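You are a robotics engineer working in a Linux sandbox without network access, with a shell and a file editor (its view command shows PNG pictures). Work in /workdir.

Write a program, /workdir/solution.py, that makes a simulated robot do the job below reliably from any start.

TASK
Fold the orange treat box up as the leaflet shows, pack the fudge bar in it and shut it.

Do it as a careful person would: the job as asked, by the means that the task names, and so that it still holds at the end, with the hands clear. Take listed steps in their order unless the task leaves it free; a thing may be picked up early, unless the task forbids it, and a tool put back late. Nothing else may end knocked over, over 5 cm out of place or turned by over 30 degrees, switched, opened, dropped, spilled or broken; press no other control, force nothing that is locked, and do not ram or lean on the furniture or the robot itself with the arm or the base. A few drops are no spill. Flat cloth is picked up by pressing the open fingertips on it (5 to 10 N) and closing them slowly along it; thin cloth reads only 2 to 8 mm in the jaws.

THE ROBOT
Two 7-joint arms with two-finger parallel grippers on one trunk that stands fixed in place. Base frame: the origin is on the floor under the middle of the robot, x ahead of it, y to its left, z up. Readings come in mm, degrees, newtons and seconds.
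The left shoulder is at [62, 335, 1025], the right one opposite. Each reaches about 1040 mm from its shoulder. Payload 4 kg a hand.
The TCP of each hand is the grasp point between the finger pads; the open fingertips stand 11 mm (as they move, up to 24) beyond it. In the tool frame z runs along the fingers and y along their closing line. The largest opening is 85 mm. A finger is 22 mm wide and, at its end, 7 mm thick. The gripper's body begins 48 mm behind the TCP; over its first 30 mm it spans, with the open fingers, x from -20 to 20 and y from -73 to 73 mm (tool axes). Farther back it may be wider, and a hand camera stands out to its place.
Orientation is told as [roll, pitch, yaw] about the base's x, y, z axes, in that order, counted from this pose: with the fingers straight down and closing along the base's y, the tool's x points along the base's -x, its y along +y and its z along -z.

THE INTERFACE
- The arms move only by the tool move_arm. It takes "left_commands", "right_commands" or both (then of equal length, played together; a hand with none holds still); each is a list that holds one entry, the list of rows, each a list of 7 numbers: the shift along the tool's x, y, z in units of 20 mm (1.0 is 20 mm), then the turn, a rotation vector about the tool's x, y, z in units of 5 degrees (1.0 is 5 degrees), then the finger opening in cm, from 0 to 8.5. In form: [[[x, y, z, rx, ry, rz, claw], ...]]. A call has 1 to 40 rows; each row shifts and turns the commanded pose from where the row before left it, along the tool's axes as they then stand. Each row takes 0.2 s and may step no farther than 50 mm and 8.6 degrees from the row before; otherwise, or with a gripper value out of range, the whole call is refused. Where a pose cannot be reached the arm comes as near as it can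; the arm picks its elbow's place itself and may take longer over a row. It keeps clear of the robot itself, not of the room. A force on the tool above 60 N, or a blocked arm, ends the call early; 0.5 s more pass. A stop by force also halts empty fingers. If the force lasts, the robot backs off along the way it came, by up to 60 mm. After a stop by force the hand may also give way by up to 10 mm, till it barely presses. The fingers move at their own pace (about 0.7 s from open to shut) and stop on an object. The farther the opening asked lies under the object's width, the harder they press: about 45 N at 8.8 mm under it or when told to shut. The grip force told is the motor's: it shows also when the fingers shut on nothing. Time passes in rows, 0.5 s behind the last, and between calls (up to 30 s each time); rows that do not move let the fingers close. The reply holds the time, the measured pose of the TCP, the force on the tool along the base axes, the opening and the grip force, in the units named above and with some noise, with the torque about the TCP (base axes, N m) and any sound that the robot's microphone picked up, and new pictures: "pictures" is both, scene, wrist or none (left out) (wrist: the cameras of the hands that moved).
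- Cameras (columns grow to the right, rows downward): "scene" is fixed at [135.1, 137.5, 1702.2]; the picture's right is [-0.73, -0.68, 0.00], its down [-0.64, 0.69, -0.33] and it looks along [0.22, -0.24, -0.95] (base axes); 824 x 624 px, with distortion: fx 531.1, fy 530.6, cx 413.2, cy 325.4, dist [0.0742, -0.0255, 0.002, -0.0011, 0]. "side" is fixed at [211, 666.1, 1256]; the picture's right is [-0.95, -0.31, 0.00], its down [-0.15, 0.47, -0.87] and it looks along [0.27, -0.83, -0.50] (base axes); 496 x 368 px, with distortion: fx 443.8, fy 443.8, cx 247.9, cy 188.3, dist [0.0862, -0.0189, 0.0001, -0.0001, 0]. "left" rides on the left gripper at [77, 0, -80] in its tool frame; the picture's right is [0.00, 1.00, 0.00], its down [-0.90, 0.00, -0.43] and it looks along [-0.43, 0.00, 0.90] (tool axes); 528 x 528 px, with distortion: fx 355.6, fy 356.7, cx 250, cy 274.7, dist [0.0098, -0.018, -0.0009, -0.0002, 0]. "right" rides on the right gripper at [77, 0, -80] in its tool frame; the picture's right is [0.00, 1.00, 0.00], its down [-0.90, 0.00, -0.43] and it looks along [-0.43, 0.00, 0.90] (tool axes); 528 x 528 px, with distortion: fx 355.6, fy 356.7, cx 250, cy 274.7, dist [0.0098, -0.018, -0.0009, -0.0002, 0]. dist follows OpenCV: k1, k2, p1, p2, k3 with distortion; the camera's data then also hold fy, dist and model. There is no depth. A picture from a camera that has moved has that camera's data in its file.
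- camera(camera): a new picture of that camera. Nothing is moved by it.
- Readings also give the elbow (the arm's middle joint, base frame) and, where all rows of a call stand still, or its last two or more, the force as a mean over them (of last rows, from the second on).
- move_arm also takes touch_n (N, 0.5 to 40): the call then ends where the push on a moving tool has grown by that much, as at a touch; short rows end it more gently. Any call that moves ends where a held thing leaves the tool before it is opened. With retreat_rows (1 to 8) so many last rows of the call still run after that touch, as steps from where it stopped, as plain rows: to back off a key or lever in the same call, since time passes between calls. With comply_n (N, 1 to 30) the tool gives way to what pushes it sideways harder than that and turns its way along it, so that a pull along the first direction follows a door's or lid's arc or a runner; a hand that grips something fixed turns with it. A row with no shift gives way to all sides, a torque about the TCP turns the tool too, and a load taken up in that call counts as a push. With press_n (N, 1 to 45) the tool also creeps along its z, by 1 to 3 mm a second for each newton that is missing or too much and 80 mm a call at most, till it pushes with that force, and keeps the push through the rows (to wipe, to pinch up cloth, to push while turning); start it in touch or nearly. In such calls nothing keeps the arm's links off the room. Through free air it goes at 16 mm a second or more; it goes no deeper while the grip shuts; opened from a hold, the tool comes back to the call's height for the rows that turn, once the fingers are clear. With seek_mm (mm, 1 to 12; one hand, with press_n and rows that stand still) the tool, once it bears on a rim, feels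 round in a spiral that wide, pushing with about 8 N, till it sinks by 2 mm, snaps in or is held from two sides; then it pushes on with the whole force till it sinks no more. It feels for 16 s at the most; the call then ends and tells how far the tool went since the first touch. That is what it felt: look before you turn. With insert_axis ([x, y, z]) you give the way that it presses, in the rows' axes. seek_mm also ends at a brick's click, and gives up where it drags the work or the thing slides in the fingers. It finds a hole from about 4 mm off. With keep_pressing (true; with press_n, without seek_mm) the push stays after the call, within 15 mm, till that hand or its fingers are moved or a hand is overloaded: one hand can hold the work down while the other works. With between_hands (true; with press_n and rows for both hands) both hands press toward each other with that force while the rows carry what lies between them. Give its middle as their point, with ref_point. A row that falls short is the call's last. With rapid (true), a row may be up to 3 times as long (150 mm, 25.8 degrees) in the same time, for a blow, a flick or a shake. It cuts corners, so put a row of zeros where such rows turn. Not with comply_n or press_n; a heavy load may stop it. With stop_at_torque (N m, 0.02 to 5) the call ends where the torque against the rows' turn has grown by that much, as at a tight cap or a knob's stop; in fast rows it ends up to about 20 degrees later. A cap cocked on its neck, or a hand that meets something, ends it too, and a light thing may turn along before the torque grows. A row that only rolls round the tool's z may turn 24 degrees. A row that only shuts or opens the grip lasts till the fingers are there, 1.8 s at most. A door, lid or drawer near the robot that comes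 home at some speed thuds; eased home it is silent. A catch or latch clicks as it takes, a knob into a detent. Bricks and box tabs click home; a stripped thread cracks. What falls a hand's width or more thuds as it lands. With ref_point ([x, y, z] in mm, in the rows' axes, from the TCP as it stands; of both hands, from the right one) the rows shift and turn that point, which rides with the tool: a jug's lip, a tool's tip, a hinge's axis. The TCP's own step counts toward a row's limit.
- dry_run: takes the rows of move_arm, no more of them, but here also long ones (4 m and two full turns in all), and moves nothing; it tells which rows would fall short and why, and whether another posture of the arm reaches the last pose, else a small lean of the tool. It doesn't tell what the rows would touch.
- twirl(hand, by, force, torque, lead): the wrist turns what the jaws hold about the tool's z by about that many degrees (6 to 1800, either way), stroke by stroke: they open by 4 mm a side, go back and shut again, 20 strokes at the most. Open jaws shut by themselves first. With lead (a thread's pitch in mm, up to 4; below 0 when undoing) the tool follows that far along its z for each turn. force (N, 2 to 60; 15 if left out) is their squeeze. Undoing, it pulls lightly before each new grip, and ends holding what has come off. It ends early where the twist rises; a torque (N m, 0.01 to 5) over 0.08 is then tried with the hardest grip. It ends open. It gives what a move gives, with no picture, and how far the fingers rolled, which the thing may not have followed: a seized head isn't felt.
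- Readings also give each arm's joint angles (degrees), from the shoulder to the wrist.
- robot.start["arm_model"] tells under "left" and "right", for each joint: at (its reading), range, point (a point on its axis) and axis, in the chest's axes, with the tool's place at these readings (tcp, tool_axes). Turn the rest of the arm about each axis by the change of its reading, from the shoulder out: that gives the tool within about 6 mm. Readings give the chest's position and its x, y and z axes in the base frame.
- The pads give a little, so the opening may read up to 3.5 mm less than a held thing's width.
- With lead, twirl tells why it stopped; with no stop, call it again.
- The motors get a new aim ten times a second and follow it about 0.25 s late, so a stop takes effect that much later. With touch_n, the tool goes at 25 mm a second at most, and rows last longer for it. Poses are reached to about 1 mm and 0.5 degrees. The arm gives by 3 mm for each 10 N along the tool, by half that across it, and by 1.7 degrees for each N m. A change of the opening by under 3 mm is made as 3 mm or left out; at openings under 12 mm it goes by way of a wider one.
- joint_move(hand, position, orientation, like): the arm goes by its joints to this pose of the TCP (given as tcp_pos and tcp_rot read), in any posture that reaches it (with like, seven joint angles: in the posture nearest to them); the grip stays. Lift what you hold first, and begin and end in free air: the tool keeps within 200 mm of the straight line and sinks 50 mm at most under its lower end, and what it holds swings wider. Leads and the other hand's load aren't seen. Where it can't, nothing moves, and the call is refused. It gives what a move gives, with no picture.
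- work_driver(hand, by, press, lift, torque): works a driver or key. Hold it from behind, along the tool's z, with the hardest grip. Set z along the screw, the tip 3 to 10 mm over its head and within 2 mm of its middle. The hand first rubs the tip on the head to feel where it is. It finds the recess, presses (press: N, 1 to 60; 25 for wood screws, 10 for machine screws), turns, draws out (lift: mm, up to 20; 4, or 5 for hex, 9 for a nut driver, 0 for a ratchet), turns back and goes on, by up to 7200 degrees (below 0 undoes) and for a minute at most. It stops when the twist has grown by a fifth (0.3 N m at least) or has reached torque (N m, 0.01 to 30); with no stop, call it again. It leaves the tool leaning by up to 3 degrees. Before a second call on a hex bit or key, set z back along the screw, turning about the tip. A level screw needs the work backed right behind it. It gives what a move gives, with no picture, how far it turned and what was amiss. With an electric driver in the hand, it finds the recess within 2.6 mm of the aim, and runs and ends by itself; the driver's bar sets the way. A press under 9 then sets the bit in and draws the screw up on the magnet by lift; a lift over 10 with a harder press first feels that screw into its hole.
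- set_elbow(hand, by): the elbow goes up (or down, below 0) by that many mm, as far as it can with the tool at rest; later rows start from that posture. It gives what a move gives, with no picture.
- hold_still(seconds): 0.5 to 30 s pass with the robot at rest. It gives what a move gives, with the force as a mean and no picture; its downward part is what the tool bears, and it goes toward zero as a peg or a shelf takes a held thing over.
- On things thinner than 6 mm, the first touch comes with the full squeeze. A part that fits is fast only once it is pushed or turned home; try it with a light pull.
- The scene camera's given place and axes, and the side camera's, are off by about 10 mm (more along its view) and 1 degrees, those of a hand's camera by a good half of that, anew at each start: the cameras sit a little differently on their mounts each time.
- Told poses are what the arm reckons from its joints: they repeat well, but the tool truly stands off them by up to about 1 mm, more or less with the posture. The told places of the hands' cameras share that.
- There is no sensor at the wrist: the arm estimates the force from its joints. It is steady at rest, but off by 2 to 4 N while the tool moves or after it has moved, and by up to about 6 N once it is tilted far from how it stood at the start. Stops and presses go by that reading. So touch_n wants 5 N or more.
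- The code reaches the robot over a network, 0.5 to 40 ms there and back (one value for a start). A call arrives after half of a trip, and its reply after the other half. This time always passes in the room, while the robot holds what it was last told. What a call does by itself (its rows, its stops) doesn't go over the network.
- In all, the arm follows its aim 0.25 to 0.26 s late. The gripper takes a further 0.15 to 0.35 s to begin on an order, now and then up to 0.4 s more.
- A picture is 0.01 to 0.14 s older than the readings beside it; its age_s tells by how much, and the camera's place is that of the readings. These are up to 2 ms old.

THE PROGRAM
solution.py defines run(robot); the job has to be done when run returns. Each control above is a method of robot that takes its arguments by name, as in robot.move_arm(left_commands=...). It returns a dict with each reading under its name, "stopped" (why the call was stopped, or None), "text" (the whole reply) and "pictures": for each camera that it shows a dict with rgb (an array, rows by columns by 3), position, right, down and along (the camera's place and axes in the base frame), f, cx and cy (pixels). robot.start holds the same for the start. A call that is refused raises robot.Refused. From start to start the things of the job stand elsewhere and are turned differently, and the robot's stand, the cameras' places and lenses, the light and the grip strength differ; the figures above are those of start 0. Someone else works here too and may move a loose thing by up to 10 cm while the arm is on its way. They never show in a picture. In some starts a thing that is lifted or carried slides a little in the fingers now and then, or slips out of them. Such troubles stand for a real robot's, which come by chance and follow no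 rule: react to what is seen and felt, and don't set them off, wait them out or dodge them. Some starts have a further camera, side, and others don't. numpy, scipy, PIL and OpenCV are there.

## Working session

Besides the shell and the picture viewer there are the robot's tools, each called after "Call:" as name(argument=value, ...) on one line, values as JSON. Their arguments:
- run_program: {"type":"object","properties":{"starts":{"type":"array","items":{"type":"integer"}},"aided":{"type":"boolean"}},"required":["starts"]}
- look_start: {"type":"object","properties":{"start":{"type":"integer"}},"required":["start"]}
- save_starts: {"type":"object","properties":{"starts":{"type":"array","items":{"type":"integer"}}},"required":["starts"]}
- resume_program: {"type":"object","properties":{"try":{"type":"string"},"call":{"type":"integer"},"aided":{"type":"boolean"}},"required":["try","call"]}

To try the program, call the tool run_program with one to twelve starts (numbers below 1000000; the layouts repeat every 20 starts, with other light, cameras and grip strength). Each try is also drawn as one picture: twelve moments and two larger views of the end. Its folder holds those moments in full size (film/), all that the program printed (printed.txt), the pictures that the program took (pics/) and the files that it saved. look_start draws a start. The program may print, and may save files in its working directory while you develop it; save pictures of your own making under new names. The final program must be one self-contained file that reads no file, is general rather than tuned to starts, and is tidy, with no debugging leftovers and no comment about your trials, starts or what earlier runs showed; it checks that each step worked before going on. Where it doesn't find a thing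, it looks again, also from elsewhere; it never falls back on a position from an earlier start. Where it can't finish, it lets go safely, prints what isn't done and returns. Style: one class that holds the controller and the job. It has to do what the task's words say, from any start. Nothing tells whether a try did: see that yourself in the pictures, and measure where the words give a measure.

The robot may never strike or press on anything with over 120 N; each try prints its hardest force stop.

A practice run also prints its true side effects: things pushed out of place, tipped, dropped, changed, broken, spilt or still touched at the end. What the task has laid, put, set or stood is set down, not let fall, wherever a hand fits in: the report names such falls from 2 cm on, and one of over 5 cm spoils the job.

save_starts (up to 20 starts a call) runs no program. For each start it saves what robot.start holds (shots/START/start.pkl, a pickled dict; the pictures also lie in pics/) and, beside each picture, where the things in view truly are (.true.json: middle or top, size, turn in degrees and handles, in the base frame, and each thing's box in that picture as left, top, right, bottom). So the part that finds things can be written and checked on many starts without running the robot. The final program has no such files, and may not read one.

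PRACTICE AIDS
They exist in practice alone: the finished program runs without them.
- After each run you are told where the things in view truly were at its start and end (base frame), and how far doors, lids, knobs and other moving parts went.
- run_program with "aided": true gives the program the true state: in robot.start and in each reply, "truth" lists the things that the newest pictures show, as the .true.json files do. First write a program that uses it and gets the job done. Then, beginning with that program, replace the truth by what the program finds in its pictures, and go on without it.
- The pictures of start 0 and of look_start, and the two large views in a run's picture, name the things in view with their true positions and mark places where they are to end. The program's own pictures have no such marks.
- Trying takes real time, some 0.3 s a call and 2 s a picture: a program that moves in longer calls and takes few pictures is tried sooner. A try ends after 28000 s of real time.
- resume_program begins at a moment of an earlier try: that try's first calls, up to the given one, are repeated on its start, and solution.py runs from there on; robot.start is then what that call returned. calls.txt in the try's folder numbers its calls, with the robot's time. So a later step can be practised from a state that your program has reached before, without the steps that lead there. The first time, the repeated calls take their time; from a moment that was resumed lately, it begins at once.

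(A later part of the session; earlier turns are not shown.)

```bash
cd /workdir && cat src/c_ctl.py
```

```text
class BoxFolder:
    """The controller and the job. A step that goes wrong raises RuntimeError."""

    def __init__(self, robot):
        self.robot, self.reply = robot, robot.start
        self.aim = {hand: vec(0, 0, 0, 0, 0, 0, 85) for hand in HAND.values()}
        self.state = dict.fromkeys([*HINGES, *MOUNT[LEFT], *MOUNT[RIGHT]], 0.0)
        self.state.update(x=400.0, y=0.0, z=740.0, yaw=SQUARE)      # first guesses, to be measured
        self.table = dict.fromkeys(HAND.values(), self.state['z'])  # its height as each arm reckons it
        self.edge = None            # x of the table's near edge
        self.bare = None            # map of the free table
        self.fudge = None           # its x, y, z and yaw
        self.views = []
        self.task = 'finding the box and the fudge bar'
        self.read_aims()

    # ------------------------------------------------------------------------------- moving

    def measured(self, hand):
        """The pose in which the hand stands, with the yaw and opening in keeping with its aim."""
        pose = self.aim[hand].copy()
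        axes = Rotation.from_euler('xyz', self.reply[hand + '_tcp_rot'], degrees=True).as_matrix() @ FINGERS_DOWN
        sideways = max(np.hypot(*axes[:2, 2]), 1e-9)
        pose[3:5] = -axes[:2, 2] / sideways * bearing(-axes[2, 2], sideways)
        upright = rotation(pose[4], -pose[3], 0) @ axes @ FINGERS_DOWN
        pose[5] += wrap(bearing(*upright[:2, 0]) - pose[5])
        pose[:3] = self.reply[hand + '_tcp_pos'] + axes[:, 2] * tip_length(pose[6])
        return pose

    def read_aims(self):
        self.aim = {hand: self.measured(hand) for hand in self.aim}

    def force(self, hand):
        return np.array(self.reply[hand + '_wrist_force'], float)

    def table_pose(self, hand, point, lean=(0, 0), yaw=0, opening=0):
        """A pose from a point of the base frame whose z counts from the table."""
        point = vec(point[0], point[1], point[2] + self.table[hand])
        easy = easy_yaw(hand, point)
        return vec(*point, *lean, easy + wrap(yaw - easy), opening)

    def pose(self, hand, point, lean=(0, 0), spin=0, opening=0, tool_point=(0, 0, 0), box=None):
        """The pose that has a point of the tool, counted from between the fingertips, at a point of
        the box frame. At spin 0 the camera is toward the box's front, at 90 toward its right."""
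        box = box or self.state
        axes = rotation(0, 0, box['yaw'])
        pose = self.table_pose(hand, axes @ vec(*point) + (box['x'], box['y'], 0), axes[:2, :2] @ vec(*lean),
                               spin + box['yaw'] - SQUARE, opening)
        pose[:3] -= tool_axes(pose) @ vec(*tool_point)
        return pose

    def move(self, left=(), right=(), step=35, turn=8, carrying=False, **options):
        """Leads the hands through lists of poses, in rows of at most step and turn. Card that slides
        from the fingers is no reason to stop. Tells whether a touch ended the move."""
        paths = {hand: list(path) for hand, path in ((LEFT, left), (RIGHT, right)) if len(path)}
        tracks = {hand: [self.aim[hand]] for hand in paths}
        for k in range(max(map(len, paths.values()))):
            legs = {hand: (tracks[hand][-1], path[min(k, len(path) - 1)]) for hand, path in paths.items()}
            count = max(max(1, np.linalg.norm(b[:3] - a[:3]) / step, np.linalg.norm(tcp(b) - tcp(a)) / 48,
                            (np.linalg.norm(b[3:5] - a[3:5]) + abs(b[5] - a[5])) / turn) for a, b in legs.values())
            for hand, (a, b) in legs.items():
                tracks[hand] += list(np.linspace(a, b, int(np.ceil(count)) + 1)[1:])
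        total = len(next(iter(tracks.values()))) - 1
        for first in range(0, total, 40):
            last = min(first + 40, total)
            rows = {hand + '_commands': [[row(*track[k:k + 2]) for k in range(first, last)]]
                    for hand, track in tracks.items()}
            self.reply = self.robot.move_arm(**rows, **options)
            stopped, short = self.reply['stopped'], 'out of reach' in self.reply['text']
            if not stopped and not short:
                self.aim.update({hand: track[last] for hand, track in tracks.items()})
                continue
            number = re.search(r'row (\d+)', self.reply['text'])
            reached = min(first + int(number.group(1)), last) if number else last
            rest = {hand: tracks[hand][reached:] if hand in tracks else [aim] for hand, aim in self.aim.items()}
            self.aim.update({hand: rest[hand][0] for hand in rest})
            self.aim.update({hand: self.measured(hand) for hand in (rest if stopped else tracks)})
            if stopped and 'held thing' in stopped and not carrying:
                return self.move(**rest, step=step, turn=turn, **options)
            if stopped and 'touch_n' in options:
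                return True
            raise RuntimeError(stopped or 'a pose is out of reach')
        return False

    def go(self, hand, *poses, **options):
        return self.move(**{hand: poses}, **options)

    def approach(self, **paths):
        """Turns the hands where they are, brings them over the box, and makes sure that the box is
        still where it was seen."""
        self.move(**{hand: [np.r_[self.aim[hand][:5], path[0][5:]]] for hand, path in paths.items()})
        self.move(**paths)
        if self.box_has_moved(list(paths)):
            raise RuntimeError('the box has been moved')

    def take_posture(self, hand, pose):
        """Goes by the joints into the standard posture at a pose in free air."""
        last_joint = (easy_yaw(hand, pose) - pose[5]) * (1 if hand == LEFT else -1)
        orientation = Rotation.from_matrix(tool_axes(pose) @ FINGERS_DOWN).as_euler('xyz', degrees=True)
        self.reply = self.robot.joint_move(hand=hand, position=tcp(pose).tolist(), orientation=orientation.tolist(),
                                           like=POSTURE + [float(last_joint)])
        self.aim[hand] = pose
        if self.reply['stopped']:
            self.read_aims()
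            raise RuntimeError(self.reply['stopped'])

    def lookouts(self, x, y, apart=130, height=270):
        """The poses from which the hands' cameras look at a spot from its left and right."""
        return {hand: self.table_pose(hand, (x, y - side * apart, height), (0, -side * 12), side * 90, 85)
                for side, hand in HAND.items()}

    def withdraw(self, poses):
        """Lifts both hands and brings them to these poses."""
        paths = {}
        for hand, pose in poses.items():
            lifted = self.aim[hand].copy()
            lifted[2] = max(lifted[2], self.table[hand] + 150)
            paths[hand] = [lifted, np.r_[pose[:5], lifted[5], pose[6]]]
        try:
            self.move(**paths)
        except RuntimeError:
            if min(aim[2] for aim in self.aim.values()) < self.state['z'] + 140:
                raise
        for hand, pose in poses.items():
            self.take_posture(hand, pose)

    def let_go(self):
        """Opens the fingers a little and draws each hand back along them."""
        for hand in sorted(self.aim, key=lambda hand: -self.aim[hand][2]):
            pose = self.measured(hand)
            if pose[2] < self.table[hand] + 200:
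                pose[2] += 3
                pose[6] = min(85, self.reply[hand + '_width'] + 16)
                away = np.r_[pose[:3] - tool_axes(pose)[:, 2] * 50 + (0, 0, 30), pose[3:]]
                try:
                    self.go(hand, *[pose] * 4, away, step=15)
                except (RuntimeError, self.robot.Refused):
                    pass

    def feel_table(self, poses):
        """Lowers the shut fingertips at these poses on the table and notes its height."""
        def at(heights):
            return {hand: [np.r_[pose[:2], heights[hand], pose[3:]]] for hand, pose in poses.items()}

        self.move(**at({hand: self.table[hand] + 20 for hand in poses}))
        if not self.move(**at({hand: self.table[hand] - 25 for hand in poses}), step=3, touch_n=7):
            raise RuntimeError('the table is not where it was seen')
        self.move(**at({hand: self.aim[hand][2] - 4 for hand in poses}), step=2)
        for hand in poses:
            self.table[hand] = self.measured(hand)[2]
        self.state['z'] = np.mean(list(self.table.values()))
        self.move(**at({hand: self.table[hand] + 40 for hand in poses}))

    # ------------------------------------------------------------------------------ looking

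    def photograph(self, hands=(LEFT, RIGHT)):
        return [read_picture(hand, self.robot.camera(camera=hand)['pictures'][hand]) for hand in hands]

    def box_has_moved(self, hands):
        return False

    def survey(self):
        """Finds the blank, the fudge bar and the free table."""
        height = self.state['z'] + 340
        self.move(**{hand: [np.r_[aim[:2], max(aim[2], height), aim[3:]]] for hand, aim in self.aim.items()})
        poses = self.lookouts(400, 0, 320, 340)
        for hand in sorted(poses, key=lambda hand: np.linalg.norm(poses[hand][:2] - self.aim[hand][:2])):
            self.take_posture(hand, poses[hand])
        views = self.photograph()
        for x, y in ((330, -80), (540, -80), (400, 100), (400, -220)):
            self.withdraw(self.lookouts(x, y, 130, 320))
            views += self.photograph()
            if self.find_blank(views, mounts=True):
                break
        else:
            raise RuntimeError('the flat box is nowhere to be seen')
        self.table = dict.fromkeys(self.table, self.state['z'])
        self.views = views
        seen = map_table(views, self.state)
        blank = footprint(box_solids(self.state))
        top = np.maximum(seen['light'], blank)[abs(MAP_Y) < 260].mean(0)
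        rise = np.convolve(top, [1] * 8 + [-1] * 8, 'valid')
        self.edge = MAP_X[7 + rise.argmax()] + CELL / 2
        self.find_fudge()
        movable = cv2.dilate(blank | footprint(fudge_solids(self.fudge)), np.ones((11, 11), np.uint8))
        self.bare = (((seen['light'] > 0.7) | (movable > 0)) & (MAP_X > self.edge)
                     & (MAP_X < self.edge + WORK_DEPTH)).astype(np.uint8)
        room = cv2.distanceTransform(self.bare & (1 - movable), cv2.DIST_L2, 3) * CELL
        spots = {}
        for side, hand in HAND.items():
            lines, columns = np.nonzero((room > 25) & (side * (MAP_Y[:, None] + 70) < -100) & (MAP_X > 360))
            best = np.hypot(MAP_X[columns] - 420, MAP_Y[lines] + 70 + side * 120).argmin()
            spots[hand] = self.table_pose(hand, (MAP_X[columns[best]], MAP_Y[lines[best]], 150), yaw=side * 90)
        self.move(**{hand: [pose] for hand, pose in spots.items()})
        self.feel_table(spots)
        self.look()

    def find_blank(self, views, mounts=False):
        """Looks for the flat blank all over the table; on the way it can adjust the cameras' mounts."""
        seen = map_table(views, self.state)
        score, place = match_outline(seen['card'] - seen['light'], box_solids, self.state, range(-180, 180, 5))
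        spread = dict(x=20, y=20, yaw=8)
        if mounts:
            spread.update({key: 4 if key[1] < 3 else 0.4 for keys in MOUNT.values() for key in keys}, z=10)
        state, share = fit(views, {**self.state, **place}, spread, (14, 10, 6, 4, 3, 3))
        if score > 1.2 and share > 0.6:
            self.state = state
        return score > 1.2 and share > 0.6

    def calibrate(self):
        """Fits the cameras' mounts to pictures of the flat blank, taken with the hands turned
        every way."""
        self.look()
        views = list(self.views)
        for turn in (100, 200):
            self.move(**{hand: [self.table_pose(
                hand, (self.state['x'] + 20 - 60 * sin(turn), self.state['y'] - side * 135, 290),
                (-10 * sin(turn), -side * 5), side * (90 + turn), 85)] for side, hand in HAND.items()})
            views += self.photograph()
        spread = {key: 4 if key[1] < 3 else 0.4 for keys in MOUNT.values() for key in keys}
        state, share = fit(views, self.state, dict(spread, x=10, y=10, yaw=3), (12, 9, 6, 4, 3, 2, 2))
        self.calibrated = share > 0.75
        if self.calibrated:
            self.state = state

    def look(self, expected=None):
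        """Takes the hands out of the way and finds how the box stands. Expected holds the angles
        that the last step should have left."""
        self.withdraw(self.lookouts(self.state['x'] - 20, np.clip(self.state['y'], -170, 100)))
        self.views = self.photograph()
        self.estimate(expected or {})

    def estimate(self, expected):
        self.find_blank(self.views)

    def spot_fudge(self, views):
        """Where the pictures show the fudge bar lying, or None."""
        start = dict(self.state, z=self.state['z'])
        seen = map_table(views, start, FUDGE[2] - 4)
        score, place = match_outline(seen['fudge'], fudge_solids, start, range(-90, 90, 15))
        if score < 0.2:
            return None
        state = {**start, **place}
        for reach in (12, 6, 3, 2):
            grids = [{key: state[key] + np.linspace(-reach, reach, 7)} for key in ('x', 'y', 'yaw')]
            state = search(views, state, fudge_solids, 'fudge', grids, 1)
        return {key: state[key] for key in ('x', 'y', 'z', 'yaw')}

    def find_fudge(self):
        """Finds the fudge bar in the last pictures, or else from other places."""
        views = self.views
        for x, y in ((400, 130), (560, 100), (330, 0), (520, -150), (None, None)):
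            self.fudge = self.spot_fudge(views)
            if self.fudge:
                return
            if x is None:
                raise RuntimeError('the fudge bar is nowhere to be seen')
            self.withdraw(self.lookouts(x, y, 170, 330))
            views = self.photograph()
```

```bash
cd /workdir && cat src/d_ops.py
```

```text
    # ------------------------------------------------------------------------ the fudge bar

    def pick_fudge(self):
        """Takes the bar gently by its long sides with the left hand and lifts it off the table."""
        def grip(height, opening):
            place = vec(self.fudge['x'], self.fudge['y'], height)
            easy = easy_yaw(LEFT, place)
            return self.table_pose(LEFT, place, yaw=easy + wrap(self.fudge['yaw'] - easy, 180), opening=opening)

        self.withdraw(self.lookouts(420, 0, 250))
        self.go(LEFT, grip(200, 85))
        for height in (130, 70):
            self.go(LEFT, grip(height, 85))
            expected, self.fudge = self.fudge, self.spot_fudge(self.photograph([LEFT]))
            if not self.fudge or np.hypot(*(self.fudge[k] - expected[k] for k in 'xy')) > 25:
                raise RuntimeError('the fudge bar has been moved')
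        self.go(LEFT, grip(35, 80))
        if self.go(LEFT, grip(9, 80), step=4, touch_n=6):
            raise RuntimeError('a finger has landed on the fudge bar')
        self.go(LEFT, *[grip(9, opening) for opening in (66, 56, 56, 56, 45, 45, 45, 45)])
        self.carry(grip(22, 45), step=7)

    def carry(self, *poses, step=20):
        self.go(LEFT, *poses, step=step, carrying=True)
        if self.reply['left_grasp_force'] < 1:
            raise RuntimeError('the fudge bar is not in the fingers')

    def work_zone(self):
        """The cells of the table that the blank and the fingers are still going to pass over."""
        x, y = self.raising_place()
        stations = [(x, y, SQUARE), (FOLDING_PLACE[0], y, SQUARE), (*FOLDING_PLACE, SQUARE)]
        if self.state['front'] > 30:
            stations = [(self.state['x'], self.state['y'], self.state['yaw']), *stations[1:]]
        else:
            path = self.plan_shift()[0]
            stations = [*path, (x, y, path[-1][2] + wrap(SQUARE - path[-1][2])), *stations]
        flat, solids = {**self.state, **dict.fromkeys(HINGES, 0)}, []
        for start, end in zip(stations, stations[1:]):
            end = vec(*end[:2], start[2] + wrap(end[2] - start[2]))
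            for place in np.linspace(start, end, 2 + int(np.abs((end - start) * (1, 1, 4)).max() / 20)):
                solids += box_solids({**flat, **dict(zip(('x', 'y', 'yaw'), place))})
        fingers = (abs(MAP_X - FOLDING_PLACE[0]) < 30) & (abs(MAP_Y[:, None] - FOLDING_PLACE[1]) < 290)
        return footprint(solids) | fingers

    def fudge_is_clear(self):
        self.fudge = self.spot_fudge(self.views) or self.fudge
        room = cv2.distanceTransform(1 - self.work_zone(), cv2.DIST_L2, 5) * CELL
        return room[footprint(fudge_solids(self.fudge)) > 0].min() > 10

    def park_fudge(self):
        """Sets the bar aside, where the folding will not touch it."""
        room = cv2.distanceTransform(1 - self.work_zone(), cv2.DIST_L2, 5) * CELL
        room = np.minimum(room, cv2.distanceTransform(self.bare, cv2.DIST_L2, 5) * CELL + 10)
        x, y = np.meshgrid(MAP_X, MAP_Y)
        reach = np.hypot(x - SHOULDER[LEFT][0], y - SHOULDER[LEFT][1])
        way = np.hypot(x - self.fudge['x'], y - self.fudge['y'])
        options = []
        for yaw, size in ((0, FUDGE[1::-1]), (90, FUDGE[:2])):
            gap = cv2.erode(room, np.ones([length // CELL + 1 for length in size], np.uint8))
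            merit = np.where((reach > 300) & (reach < 640) & (y > 0), np.minimum(gap, 32) - way / 40, -np.inf)
            options.append((merit.max(), x.flat[merit.argmax()], y.flat[merit.argmax()], yaw))
        _, x, y, yaw = max(options)
        self.pick_fudge()
        easy = easy_yaw(LEFT, vec(x, y))
        yaw = easy + wrap(yaw - easy, 180)

        def spot(height, opening):
            return self.table_pose(LEFT, (x, y, height), yaw=yaw, opening=opening)

        self.carry(spot(22, 45))
        self.go(LEFT, spot(8.5, 45), step=4)
        self.go(LEFT, *[spot(8.5, 62)] * 5, spot(60, 62), step=15)
        self.fudge.update(x=x, y=y, yaw=yaw)

    def pack_fudge(self):
        def over(height, opening=45, x=0, y=-8):
            return self.pose(LEFT, (x, y - (height - 22) * 0.12, height), (0, -7), 90, opening)

        self.pick_fudge()
        self.carry(over(25, x=-165, y=-35), over(76, x=-160, y=-35), over(76, y=-15), over(72))
        self.carry(over(22), step=8)
        self.go(LEFT, *[over(22, 53)] * 5)
        self.go(LEFT, over(100, 53), over(130, 53, -120, -35), step=15)

    # ------------------------------------------------------------------------ the flat blank

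    def raising_place(self):
        return max(350, self.edge + 122), RAISING_Y

    def is_at(self, place, slack=15):
        return (np.hypot(self.state['x'] - place[0], self.state['y'] - place[1]) < slack
                and abs(wrap(self.state['yaw'] - SQUARE)) < slack / 3)

    def plan_shift(self):
        """The places through which two fingertips, set in opposite inner corners of the blank, take
        it toward the raising place; and the corner of the left one."""
        start, goal = vec(self.state['x'], self.state['y']), vec(*self.raising_place())
        yaw = self.state['yaw']
        wanted, options = wrap(SQUARE - yaw), []
        rim = np.vstack([outline for *_, outline in PANELS.values()])
        for corner in itertools.product((139, -139), (64.5, -64.5)):
            slant = wrap(yaw + bearing(*corner) - 90)       # of the line between the hands
            turn = np.clip(slant + wanted, -100, 100) - slant
            path = [(*start, yaw)]
            for share in np.linspace(0, 1, int(abs(turn) / 6) + 3):
                x, y = start + (goal - start) * share
                axes = rotation(0, 0, yaw + turn * share)[:2, :2]
                x = min(x, self.edge + WORK_DEPTH - (rim @ axes[0]).max())
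                path.append((max(x, self.edge + 14 + abs(axes[0] @ corner)), y, yaw + turn * share))
            arm = rotation(0, 0, yaw)[:2, :2] @ corner
            reach = max(np.linalg.norm(start - side * arm - SHOULDER[hand]) for side, hand in HAND.items())
            cost = (abs(wanted - turn) + 0.1 * max(abs(slant), abs(slant + turn)) + 1000 * (abs(slant) > 100)
                    + 10 * max(0, reach - WRIST_REACH) + 2 * max(0, self.edge + 10 + abs(arm[0]) - start[0]))
            options.append((cost, path, corner))
        return min(options)[1:]

    def shift_blank(self):
        path, corner = self.plan_shift()
        middle = (path[0][2] + path[-1][2]) / 2

        def finger(side, place, height, clearance=0):
            point = -side * (vec(*corner) + np.sign(corner) * clearance)
            pose = self.pose(HAND[side], (*point, height), box=dict(zip(('x', 'y', 'yaw'), place)))
            pose[2] += 2 * (pose[0] < self.edge + 8)        # so that it cannot catch on the table's edge
            easy = easy_yaw(HAND[side], vec(*path[len(path) // 2][:2]) + (0, -side * 130))
            pose[5] = easy + wrap(middle - SQUARE - easy, 180) + place[2] - middle
            return pose

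        def both(*stations):
            return {hand: [finger(side, *station) for station in stations] for side, hand in HAND.items()}

        self.approach(**both((path[0], 110, 10)))
        self.move(**both((path[0], 12, 10)))
        self.move(**both((path[0], -1, 10), (path[0], -1, 10), (path[0], -1)), step=5)
        self.move(**both(*[(place, -1) for place in path[1:]]), step=20)
        self.move(**both((path[-1], 0, 5), (path[-1], 60, 5)))
        self.state.update(zip(('x', 'y', 'yaw'), path[-1]))

    # ------------------------------------------------------------- the front and back walls

    def front_holder(self, y, height):
        return self.pose(RIGHT, (0, y, height), (17, 36), -115)

    def front_lifter(self, y, height):
        """Open fingertips whose inner edges bear on the front wall's cut edge."""
        return self.pose(LEFT, (0, y, height), opening=50, tool_point=(-11, 0, 0))

    def break_back_crease(self):
        """Holds the back wall down and levers the floor up by the front edge, so that this crease
        gives before the lid's does when the back is raised."""
        def lever(radius, angle, lift=0):
            return self.front_lifter(52.5 - radius * cos(angle), radius * sin(angle) + lift)

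        self.approach(left=[lever(185, 0, 120)], right=[self.front_holder(76, 120)])
        self.move([lever(165, 0, 15)], [self.front_holder(76, 20)])
        self.move([lever(159, 0, -1.5)], [self.front_holder(76, -8)], step=4)
        self.go(LEFT, lever(148, 0, -1.5), step=5)
        self.go(LEFT, *[lever(148, a) for a in arc(0, 50, 4)], step=20)
        self.go(LEFT, *[lever(148, a) for a in arc(50, 22, 6)], lever(172, 22), lever(185, 0, 60), step=20)
        self.go(RIGHT, self.front_holder(76, 20), self.front_holder(76, 80), step=15)

    def break_front_crease(self):
        """Presses on the front wall's cut edge and lifts it by friction."""
        def edge(angle):
            return self.front_lifter(-52.5 - 35 * cos(angle), 42 * sin(angle))

        self.approach(left=[self.front_lifter(-132, 120)], right=[self.front_holder(24, 120)])
        self.move([self.front_lifter(-112.5, 15)], [self.front_holder(24, 20)])
        self.move([self.front_lifter(-106.5, -1.5)], [self.front_holder(24, -17)], step=4)
        self.move([self.front_lifter(-87.5, -1.5)], [self.front_holder(15, -17)], step=5)
        self.go(LEFT, *map(edge, arc(0, 42, 6)), step=8)
        self.move([self.front_lifter(-97.5, 42), self.front_lifter(-115, 70)],
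                  [self.front_holder(24, -10), self.front_holder(24, 30)], step=15)

    def raise_front(self):
        """Pushes the front wall up and well over, as it springs back by half."""
        def finger(out, height, lean=0):
            return self.pose(LEFT, (-24, -52.5 - out, height), (0, -lean), tool_point=(-11, 0, 0))

        def face(angle):
            return finger(36 * cos(angle) + 1.5 * sin(angle), 1.4 + 36 * sin(angle) - 1.5 * cos(angle),
                          np.clip((angle - 90) * 0.6, 0, 22))

        start = self.state['front']
        out, height = 49 * cos(start) + 1.4 * sin(start), max(49 * sin(start) - 14, -0.5)
        under = 49 * sin(start) - height
        self.approach(left=[finger(75, 120)], right=[self.front_holder(24, 120)])
        self.move([finger(out + 8, height + 12)], [self.front_holder(24, 20)])
        self.move([finger(out + 4, height)], [self.front_holder(24, -10)], step=5)
        self.go(LEFT, finger(out - 5, height),
                *[finger(49 * cos(a) + 1.4 * sin(a) - 5 * (90 - a) / (90 - start), 49 * sin(a) - under)
                  for a in arc(start, 90, 10)], *map(face, arc(90, 146, 10)), step=10)
        self.go(LEFT, *map(face, arc(146, 60, 15)), finger(60, 60), finger(80, 150), step=25)
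        self.go(RIGHT, self.front_holder(24, 20), self.front_holder(24, 100))

    def side_holder(self, side, height, y=0, lean=35):
        """A fingertip on the flat side wall."""
        return self.pose(HAND[side], (side * 122, y, height), (side * lean, 0), -side * 90)

    def raise_back(self):
        """Swings the back wall up and well over by the far end of the lid."""
        def finger(out, height):
            return self.pose(RIGHT, (-35, 52.5 + out, height), tool_point=(11, 0, 0))

        start, length = self.state['back'], 193.5
        out, height = length * cos(start), length * sin(start)
        under = min(20, height)

        def face(angle):
            radius = length - under
            return finger(radius * cos(angle) + 1.5 * sin(angle), 1.4 + radius * sin(angle) - 1.5 * cos(angle))

        self.approach(left=[self.side_holder(-1, 120, -18, 45)], right=[finger(120, height + 130)])
        self.move([self.side_holder(-1, 15, -18, 45)], [finger(out + 16, height + 45)])
        self.go(LEFT, self.side_holder(-1, 0, -18, 45), step=4)
        self.go(RIGHT, finger(out + 12, height + 3), finger(out + 5, height - under), step=15)
        self.go(RIGHT, finger(out - 3, height - under),
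                *[finger(length * cos(a) - 3, length * sin(a) - under) for a in arc(start, 90, 8)],
                *map(face, arc(90, 144, 8)), step=25)
        self.go(RIGHT, *map(face, arc(144, 55, 8)), finger(130, 230))
        self.move([self.side_holder(-1, 20, -18, 45), self.side_holder(-1, 120, -18, 45)], [finger(100, 260)])

    def drag_tray(self):
        """Pinches the front wall and slides the box to the folding place."""
        angle = self.state['front']
        point, lean = vec(-45, -52.5 - 25 / np.tan(np.radians(angle)) * 0.4, 25), (angle - 90) * 0.4

        def pinch(rise, opening, box=None):
            return self.pose(LEFT, point + (0, 0, rise), (0, lean), 90, opening, box=box)

        goal = dict(x=FOLDING_PLACE[0], y=FOLDING_PLACE[1], yaw=self.state['yaw'] + wrap(SQUARE - self.state['yaw']))
        self.approach(left=[pinch(90, 50)])
        self.go(LEFT, pinch(0, 50), *[pinch(0, 0)] * 5)
        self.go(LEFT, pinch(0, 0, dict(goal, y=self.state['y'])), pinch(0, 0, goal), step=20)
        self.state.update(goal)
        self.go(LEFT, *[pinch(0, 40)] * 4, pinch(80, 40))

    # ------------------------------------------------------------ the ears and the side walls

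    def fold_ears(self, side):
        """Sweeps the ears of one side in till they lie on their wall; they spring back to square."""
        hand, other = HAND[side], HAND[-side]
        ends = [end for end, name in ((1, 'back'), (-1, 'front')) if self.state[f'{hand} {name} ear'] < 65]

        def finger(end, out, inward, height, lean_out, lean_in):
            return self.pose(hand, (side * (85 + out), end * (52.5 - inward), height),
                             (side * lean_out, -lean_in * (end > 0)), side * 90)

        self.approach(**{other: [self.side_holder(-side, 120)], hand: [finger(1, 100, 52, 130, 30, 0)]})
        self.go(other, self.side_holder(-side, 15))
        self.go(other, self.side_holder(-side, -1), step=4)
        for end in ends:
            for step, path in (
                    (35, [(100, -50, 90, 35, 0), (34, -50, 12, 35, 0), (34, -20, 12, 35, 0)]),
                    (10, [(38, 0, 12, 35, 0), (34, 18, 12, 30, 5), (20, 30, 12, 20, 12), (0, 32, 12, 12, 18),
                          (-20, 28, 12, 5, 20), (-32, 17, 12, 0, 20), (-34, 8, 12, 0, 20)]),
                    (25, [(-34, 25, 20, 0, 20), (-30, 45, 75, 0, 20), (-10, 55, 110, 10, 20),
                          (90, 55, 120, 30, 5)])):
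                self.go(hand, *[finger(end, *station) for station in path], step=step)
        self.go(other, self.side_holder(-side, 20))

    def floor_holder(self, side, height):
        return self.pose(HAND[side], (side * 25, -8, height), (side * 25, -5), side * 90)

    def inner_finger(self, side, x, height, opening, lean, y=0, lean_y=0):
        """Open fingers across a side wall, with the outer one's tip at the given place."""
        return self.pose(HAND[side], (side * x, y, height), (side * lean, lean_y), 0, opening,
                         (0, -side * opening / 2, 0))

    def side_edge(self, side):
        """How far out and how high the free edge of a side wall is."""
        angles = np.cumsum([self.state[f'{HAND[side]} {part}'] for part in ('outer', 'top', 'inner')])
        return 88.2 + cos(angles) @ (49.1, 6.9, 48.3), sin(angles) @ (49.1, 6.9, 48.3)

    def curl_side(self, side):
        """Presses on the inner wall's cut edge and curls it up by friction."""
        hand, other = HAND[side], HAND[-side]

        def finger(x, height, opening=36, lean=12):
            return self.inner_finger(side, x, height, opening, lean)

        def edge(angle, press=1):
            bearing_on, bend = max(0, angle - 12), min(angle / 2, 13)
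            return finger(
                137.3 + 6.9 * cos(bend) + 48.3 * cos(angle) - press * np.interp(angle, (30, 70), (11, 7)) * cos(bearing_on),
                6.9 * sin(bend) + 48.3 * sin(angle) - press * 3.5 * sin(bearing_on) + min(angle / 10, 1))

        self.approach(**{other: [self.floor_holder(-side, 130)], hand: [finger(205, 130)]})
        self.move(**{other: [self.floor_holder(-side, 15)], hand: [finger(203, 15)]})
        self.move(**{other: [self.floor_holder(-side, -9)], hand: [finger(198, 0)]}, step=5)
        self.go(hand, finger(181.5, 0), step=4)
        self.go(hand, *map(edge, arc(0, 108, 7)), step=7)
        self.go(hand, edge(105, -3), finger(165, 75), finger(200, 70))
        self.go(other, self.floor_holder(-side, 15), self.floor_holder(-side, 110))

    def crease_side(self, side):
        """Pinches the inner wall, pulls the outer wall upright by it, then takes it lower down and
        bends the crease at the outer wall's top."""
        hand, other = HAND[side], HAND[-side]
        x, height = self.side_edge(side)

        def finger(x, height, opening=70, lean=20):
            return self.inner_finger(side, x, height, opening, lean)

        def pull(angle, opening=0, rise=5):
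            return self.pose(hand, (side * (88.2 + 56 * cos(angle)), 0, 1.4 + 56 * sin(angle) + rise), opening=opening)

        def bend(angle, lean, opening=0, back=2):
            return self.pose(hand, (side * (88.2 + 49.1 * cos(angle)), 0, 1.4 + 49.1 * sin(angle)),
                             (-side * lean, 0), 0, opening, (0, 0, back))

        self.approach(**{other: [self.floor_holder(-side, 130)], hand: [finger(x + 10, 130)]})
        self.move(**{other: [self.floor_holder(-side, 15)], hand: [finger(x + 10, height + 10)]})
        self.move(**{other: [self.floor_holder(-side, -9)], hand: [finger(x + 10, max(1, height - 28))]}, step=6)
        self.go(hand, finger(x - 5, max(1, height - 28)), finger(165, 10, 50, 10), pull(0, 30, 7), step=10)
        self.go(hand, *[pull(0)] * 6, *map(pull, arc(0, 90, 9)), step=10)
        self.go(hand, *[pull(90, 7)] * 6)
        self.go(hand, bend(90, 0, 7), *[bend(90, 0)] * 7, step=4)
        self.go(hand, *[bend(a, (90 - a) * 0.36) for a in arc(90, 12, 8)], step=8)
        self.go(hand, bend(20, 12), bend(28, 0), *[bend(28, 0, 30)] * 3, bend(28, 0, 40, 75), step=20)
        self.go(other, self.floor_holder(-side, 15), self.floor_holder(-side, 110))

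    def is_locked(self, side):
        outer, top, inner = (self.state[f'{HAND[side]} {part}'] for part in ('outer', 'top', 'inner'))
        return outer > 83 and top + inner > 160

    def wall_presser(self, side, height, opening=0):
        return self.pose(HAND[side], (side * 84.8, -3, height), (0, -6), 0, opening)

    def lock_side(self, side):
        """Rolls a side wall over its ears and presses its tabs into the floor. Meanwhile the other
        hand holds the front and back walls upright by their far ears, or steadies the far wall."""
        hand, other = HAND[side], HAND[-side]

        def clamp(angle, rise):
            (y1, z1), (y0, z0) = [(end * (52.5 + up * cos(angle) - out * sin(angle)), 1.4 + up * sin(angle) + out * cos(angle))
                                  for end, out, up in ((1, 35, 40), (-1, 44, 34.1))]
            return self.pose(other, (-side * 87, (y0 + y1) / 2, (z0 + z1) / 2 + rise),
                             (-side * 5, -bearing(y1 - y0, z1 - z0)), -side * 90, min(85, np.hypot(y1 - y0, z1 - z0) - 4))

        def finger(x, height, opening=38, lean=38):
            return self.inner_finger(side, x, height, opening, lean, -3, -6)

        def outer(angle, lean=38):
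            return finger(88.2 + 43 * cos(angle) + 1.4 * sin(angle), 1.4 + 43 * sin(angle) - 1.4 * cos(angle), 38, lean)

        if self.is_locked(-side):
            self.approach(**{other: [self.wall_presser(-side, 130)], hand: [finger(200, 130, lean=30)]})
            self.go(other, self.wall_presser(-side, 60))
            self.go(other, self.wall_presser(-side, 45), step=4)
        else:
            start = min(self.state['front'], self.state['back']) - 3
            self.approach(**{other: [clamp(start, 90)], hand: [finger(200, 130, lean=30)]})
            self.go(other, clamp(start, 8))
            self.go(other, clamp(start, -3), step=4)
            self.go(other, *[clamp(a, -4.5) for a in arc(start, 92, 7) for _ in range(3)])
        self.go(hand, finger(185, 30))
        self.go(hand, finger(150, 26), finger(130, 28), *map(outer, arc(40, 90, 10)), step=10)
        self.go(hand, outer(90, 0), finger(89.6, 28, 38, 0), step=6, turn=5)
        self.go(hand, *[finger(89.6 if opening > 10 else 84.8 + opening / 2, height, opening, 0)
                        for opening, height in ((30, 26), (24, 22), (19, 16), (14, 12), (10, 12), (5, 12))
                        for _ in range(3)], step=6)
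        self.go(hand, *[self.wall_presser(side, 12, 25)] * 3, self.wall_presser(side, 75, 25),
                *[self.wall_presser(side, 70)] * 3, self.wall_presser(side, 58))
        self.go(hand, self.wall_presser(side, 39), step=3)
        self.move(**{h: [np.r_[aim[:2], aim[2] + rise, aim[3:]] for rise in (20, 90)] for h, aim in self.aim.items()})

    # ------------------------------------------------------------------------------ the lid

    def lid_pitch(self):
        """0 with the lid upright, 90 with it shut."""
        return self.state['back'] + self.state['lid'] - 90

    @staticmethod
    def on_lid(pitch, along, inside=0):
        """The y and z of a point that far along the lid from its hinge, and that far off its inner face."""
        return vec(52.5 - along * sin(pitch) - inside * cos(pitch), 50.5 + along * cos(pitch) - inside * sin(pitch))

    def on_tuck(self, pitch, bend, along, outside=0):
        angle = pitch + bend
        return self.on_lid(pitch, 101.6) + (outside * cos(angle) - along * sin(angle), along * cos(angle) + outside * sin(angle))

    def fold_wings(self):
        """Pinches both wings, turns them in and leads them into the tray; then lays the lid down."""
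        start, entered = self.lid_pitch(), 45

        def wing(side, fold, pitch, opening, along=67, out=0, upright=0, depth=30):
            return self.pose(HAND[side], (side * (77 + out), *self.on_lid(pitch, along)), (0, upright - pitch),
                             -side * (90 + fold), opening, (depth, 0, 0))

        def both(*stations):
            return {hand: [wing(side, *station) for station in stations] for side, hand in HAND.items()}

        def leave(side):
            self.go(HAND[side], *[wing(side, 95, entered, 20)] * 4, wing(side, 95, entered, 20, 96, 0, 5, 33), step=15)
            self.go(HAND[side], wing(side, 90, entered, 20, 96, 70, 12, 33),
                    self.pose(HAND[side], (side * 170, 0, 150), (0, 0), 180, 20))

        def hook(pitch, rise, slack):
            y, height = self.on_lid(pitch, 122, -1.4)
            opening = 23 * sin(pitch) + 3 + slack
            return self.pose(RIGHT, (35, y - opening / 2, height + rise + 3), (15, 0), 90, opening)

        self.approach(**both((0, start, 30, 170, 60)))
        self.move(**both((0, start, 30, 120, 10)))
        self.move(**both((0, start, 30), *[(0, start, 0)] * 6), step=15)
        self.move(**both(*[(fold, start, 0) for fold in arc(0, 95, 7)]))
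        self.move(**both(*[(95, pitch, 0) for pitch in arc(start, entered, 5)]))
        leave(1)
        self.go(RIGHT, self.pose(RIGHT, (170, 0, 200), (8, 0), 90, 20), hook(entered, 50, 6), hook(entered, 8, 6))
        self.go(RIGHT, hook(entered, 2, 3), hook(entered, 0, 3), step=4)
        leave(-1)
        self.go(RIGHT, hook(50, 0, 4), *[hook(54, 0, 14)] * 3, *[hook(pitch, 0, 14) for pitch in arc(54, 88, 5)], step=12)
        self.go(RIGHT, hook(65, 10, 14), hook(65, 80, 14), step=12)

    def wings_are_in(self):
        return self.lid_pitch() > 42 and min(self.state['left wing'], self.state['right wing']) > 78

    def rear_fingers(self, y, height, lean=10):
        return self.pose(LEFT, (0, y, height), (0, lean), 180, 50, (-11, 0, 0))

    def tuck_fingers(self, y, height, lean=0):
        return self.pose(RIGHT, (0, y, height), (0, -lean), 0, 50, (-11, 0, 0))

    def crease_tuck(self):
        """Lays the lid flat and bends the tuck flap over the front wall's edge."""
        start = self.lid_pitch()
        y, height = self.on_tuck(start, 0, 30)
        self.approach(left=[self.rear_fingers(44, 170)], right=[self.tuck_fingers(-100, 190)])
        self.move([self.rear_fingers(44, 70)], [self.tuck_fingers(y, height + 15)])
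        self.move([self.rear_fingers(44, 47)],
                  [self.tuck_fingers(*self.on_tuck(pitch, 0, 30, 1.4)) for pitch in arc(start, 90, 6)], step=8)
        self.go(RIGHT, *[self.tuck_fingers(-54 - 23 * cos(a) - sin(a), 52 - 23 * sin(a) + cos(a))
                         for a in arc(0, 75, 8)], step=6)
        self.go(RIGHT, self.tuck_fingers(-85, 35), self.tuck_fingers(-105, 45), self.tuck_fingers(-125, 90), step=10)
        self.go(LEFT, self.rear_fingers(44, 70), step=10)

    def shut_lid(self):
        """Pushes the tuck flap's tip back behind the front wall and stands on that wall as a shoehorn,
        while the other hand presses the lid down."""
        start = self.lid_pitch()
        y, height = self.on_tuck(start, self.state['tuck'], 43)

        def presser(pitch, rise=0):
            return self.pose(LEFT, (-20, *self.on_lid(pitch, 65, -1.4) + (0, rise)), (-15, 20), 180, 0, (-11, 0, 0))

        self.approach(left=[self.rear_fingers(62, 170, 0)], right=[self.tuck_fingers(y - 20, 170)])
        self.move([self.rear_fingers(62, 70, 0)], [self.tuck_fingers(y - 14, height + 20)])
        self.move([self.rear_fingers(58, 42, 6), self.rear_fingers(52, 42, 12)],
                  [self.tuck_fingers(y - 10, height - 10), self.tuck_fingers(y - 3, height - 10)], step=8)
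        self.go(RIGHT, *[self.tuck_fingers(y + (-43 - y) * share, max(54, height - 10 + (60 - height) * min(1, share * 1.2)))
                         for share in (0.33, 0.66, 1)], step=5)
        self.go(RIGHT, self.tuck_fingers(-44, 44), step=3)
        self.go(LEFT, self.rear_fingers(60, 45, 12), self.rear_fingers(60, 80, 15), self.rear_fingers(40, 110, 20),
                presser(56, 15), step=20)
        self.go(LEFT, *map(presser, arc(56, 73, 4)), step=4)
        if self.force(LEFT)[2] > 14:
            raise RuntimeError('the tuck flap has landed on the front wall')
        self.go(RIGHT, self.tuck_fingers(-55, 54, 5), self.tuck_fingers(-100, 120, 5), step=15)
        self.go(LEFT, *map(presser, arc(73, 95, 4)), step=4)
        self.go(LEFT, presser(90, 10), presser(90, 60), step=10)

    def is_shut(self):
        return self.lid_pitch() > 85 and self.state['tuck'] > 80 and self.wings_are_in()

    # ------------------------------------------------------------------------------ the job

    def until(self, task, is_done, action, expected=None, tries=4):
        """Repeats a step, looking after each try, till it has worked."""
        for _ in range(tries):
            self.task = task
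            if is_done():
                return
            try:
                action()
            except (RuntimeError, self.robot.Refused) as trouble:
                print(f'{task}: {trouble}')
                self.let_go()
            self.look(expected)
        if not is_done():
            raise RuntimeError(f'it has not worked in {tries} tries')

    def fold(self, task, action, least, **more):
        """A step that has worked when the hinges stand at these angles at least."""
        self.until(task, lambda: all(self.state[hinge] >= angle[0] for hinge, angle in least.items()), action,
                   {hinge: angle[1] for hinge, angle in least.items()})

    def work(self):
        self.survey()
        for _ in range(4):
            self.until('setting the fudge bar aside', self.fudge_is_clear, self.park_fudge)
            self.until('turning the blank', lambda: self.is_at(self.raising_place()), self.shift_blank)
            break
        self.calibrate()
        self.look()
        self.fold('creasing the back wall', self.break_back_crease, {'back': (7, 16)})
        self.fold('creasing the front wall', self.break_front_crease, {'front': (7, 15)})
        self.fold('raising the front wall', self.raise_front, {'front': (55, 69)})
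        self.fold('raising the back wall', self.raise_back, {'back': (52, 65)})
        self.until('sliding the box', lambda: self.is_at(FOLDING_PLACE), self.drag_tray)
        for side in (1, -1):
            self.fold('folding the ears in', lambda: self.fold_ears(side),
                      {f'{HAND[side]} {end} ear': (65, 86) for end in ('front', 'back')})
        for side in (1, -1):
            name = HAND[side]
            self.fold('curling a side wall', lambda: self.curl_side(side), {name + ' inner': (12, 45)})
            self.until('creasing a side wall', lambda: self.state[name + ' outer'] > 15, lambda: self.crease_side(side),
                       {name + ' outer': 29, name + ' top': 36, name + ' inner': 21})
        for side in (1, -1):
            self.until('locking a side wall', lambda: self.is_locked(side), lambda: self.lock_side(side),
                       {'front': 88, 'back': 88, **{f'{HAND[side]} {part}': 90 for part in ('outer', 'top', 'inner')}})
        self.until('packing the fudge bar', self.is_packed, self.pack_fudge)
        self.until('folding the wings in', self.wings_are_in, self.fold_wings, {'lid': 64, 'left wing': 88, 'right wing': 88})
        self.fold('creasing the tuck flap', self.crease_tuck, {'tuck': (10, 23)})
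        self.until('shutting the lid', self.is_shut, self.shut_lid, {'lid': 91, 'tuck': 92})

    def is_packed(self):
        self.fudge = self.spot_fudge(self.views) or self.fudge
        return np.hypot(self.fudge['x'] - self.state['x'], self.fudge['y'] - self.state['y']) < 40

    def run(self):
        try:
            self.work()
            print('The box is folded, packed and shut.')
        except (RuntimeError, self.robot.Refused) as trouble:
            self.let_go()
            print(f'Not done: {self.task} and what follows it ({trouble}).')


def run(robot):
    BoxFolder(robot).run()
```

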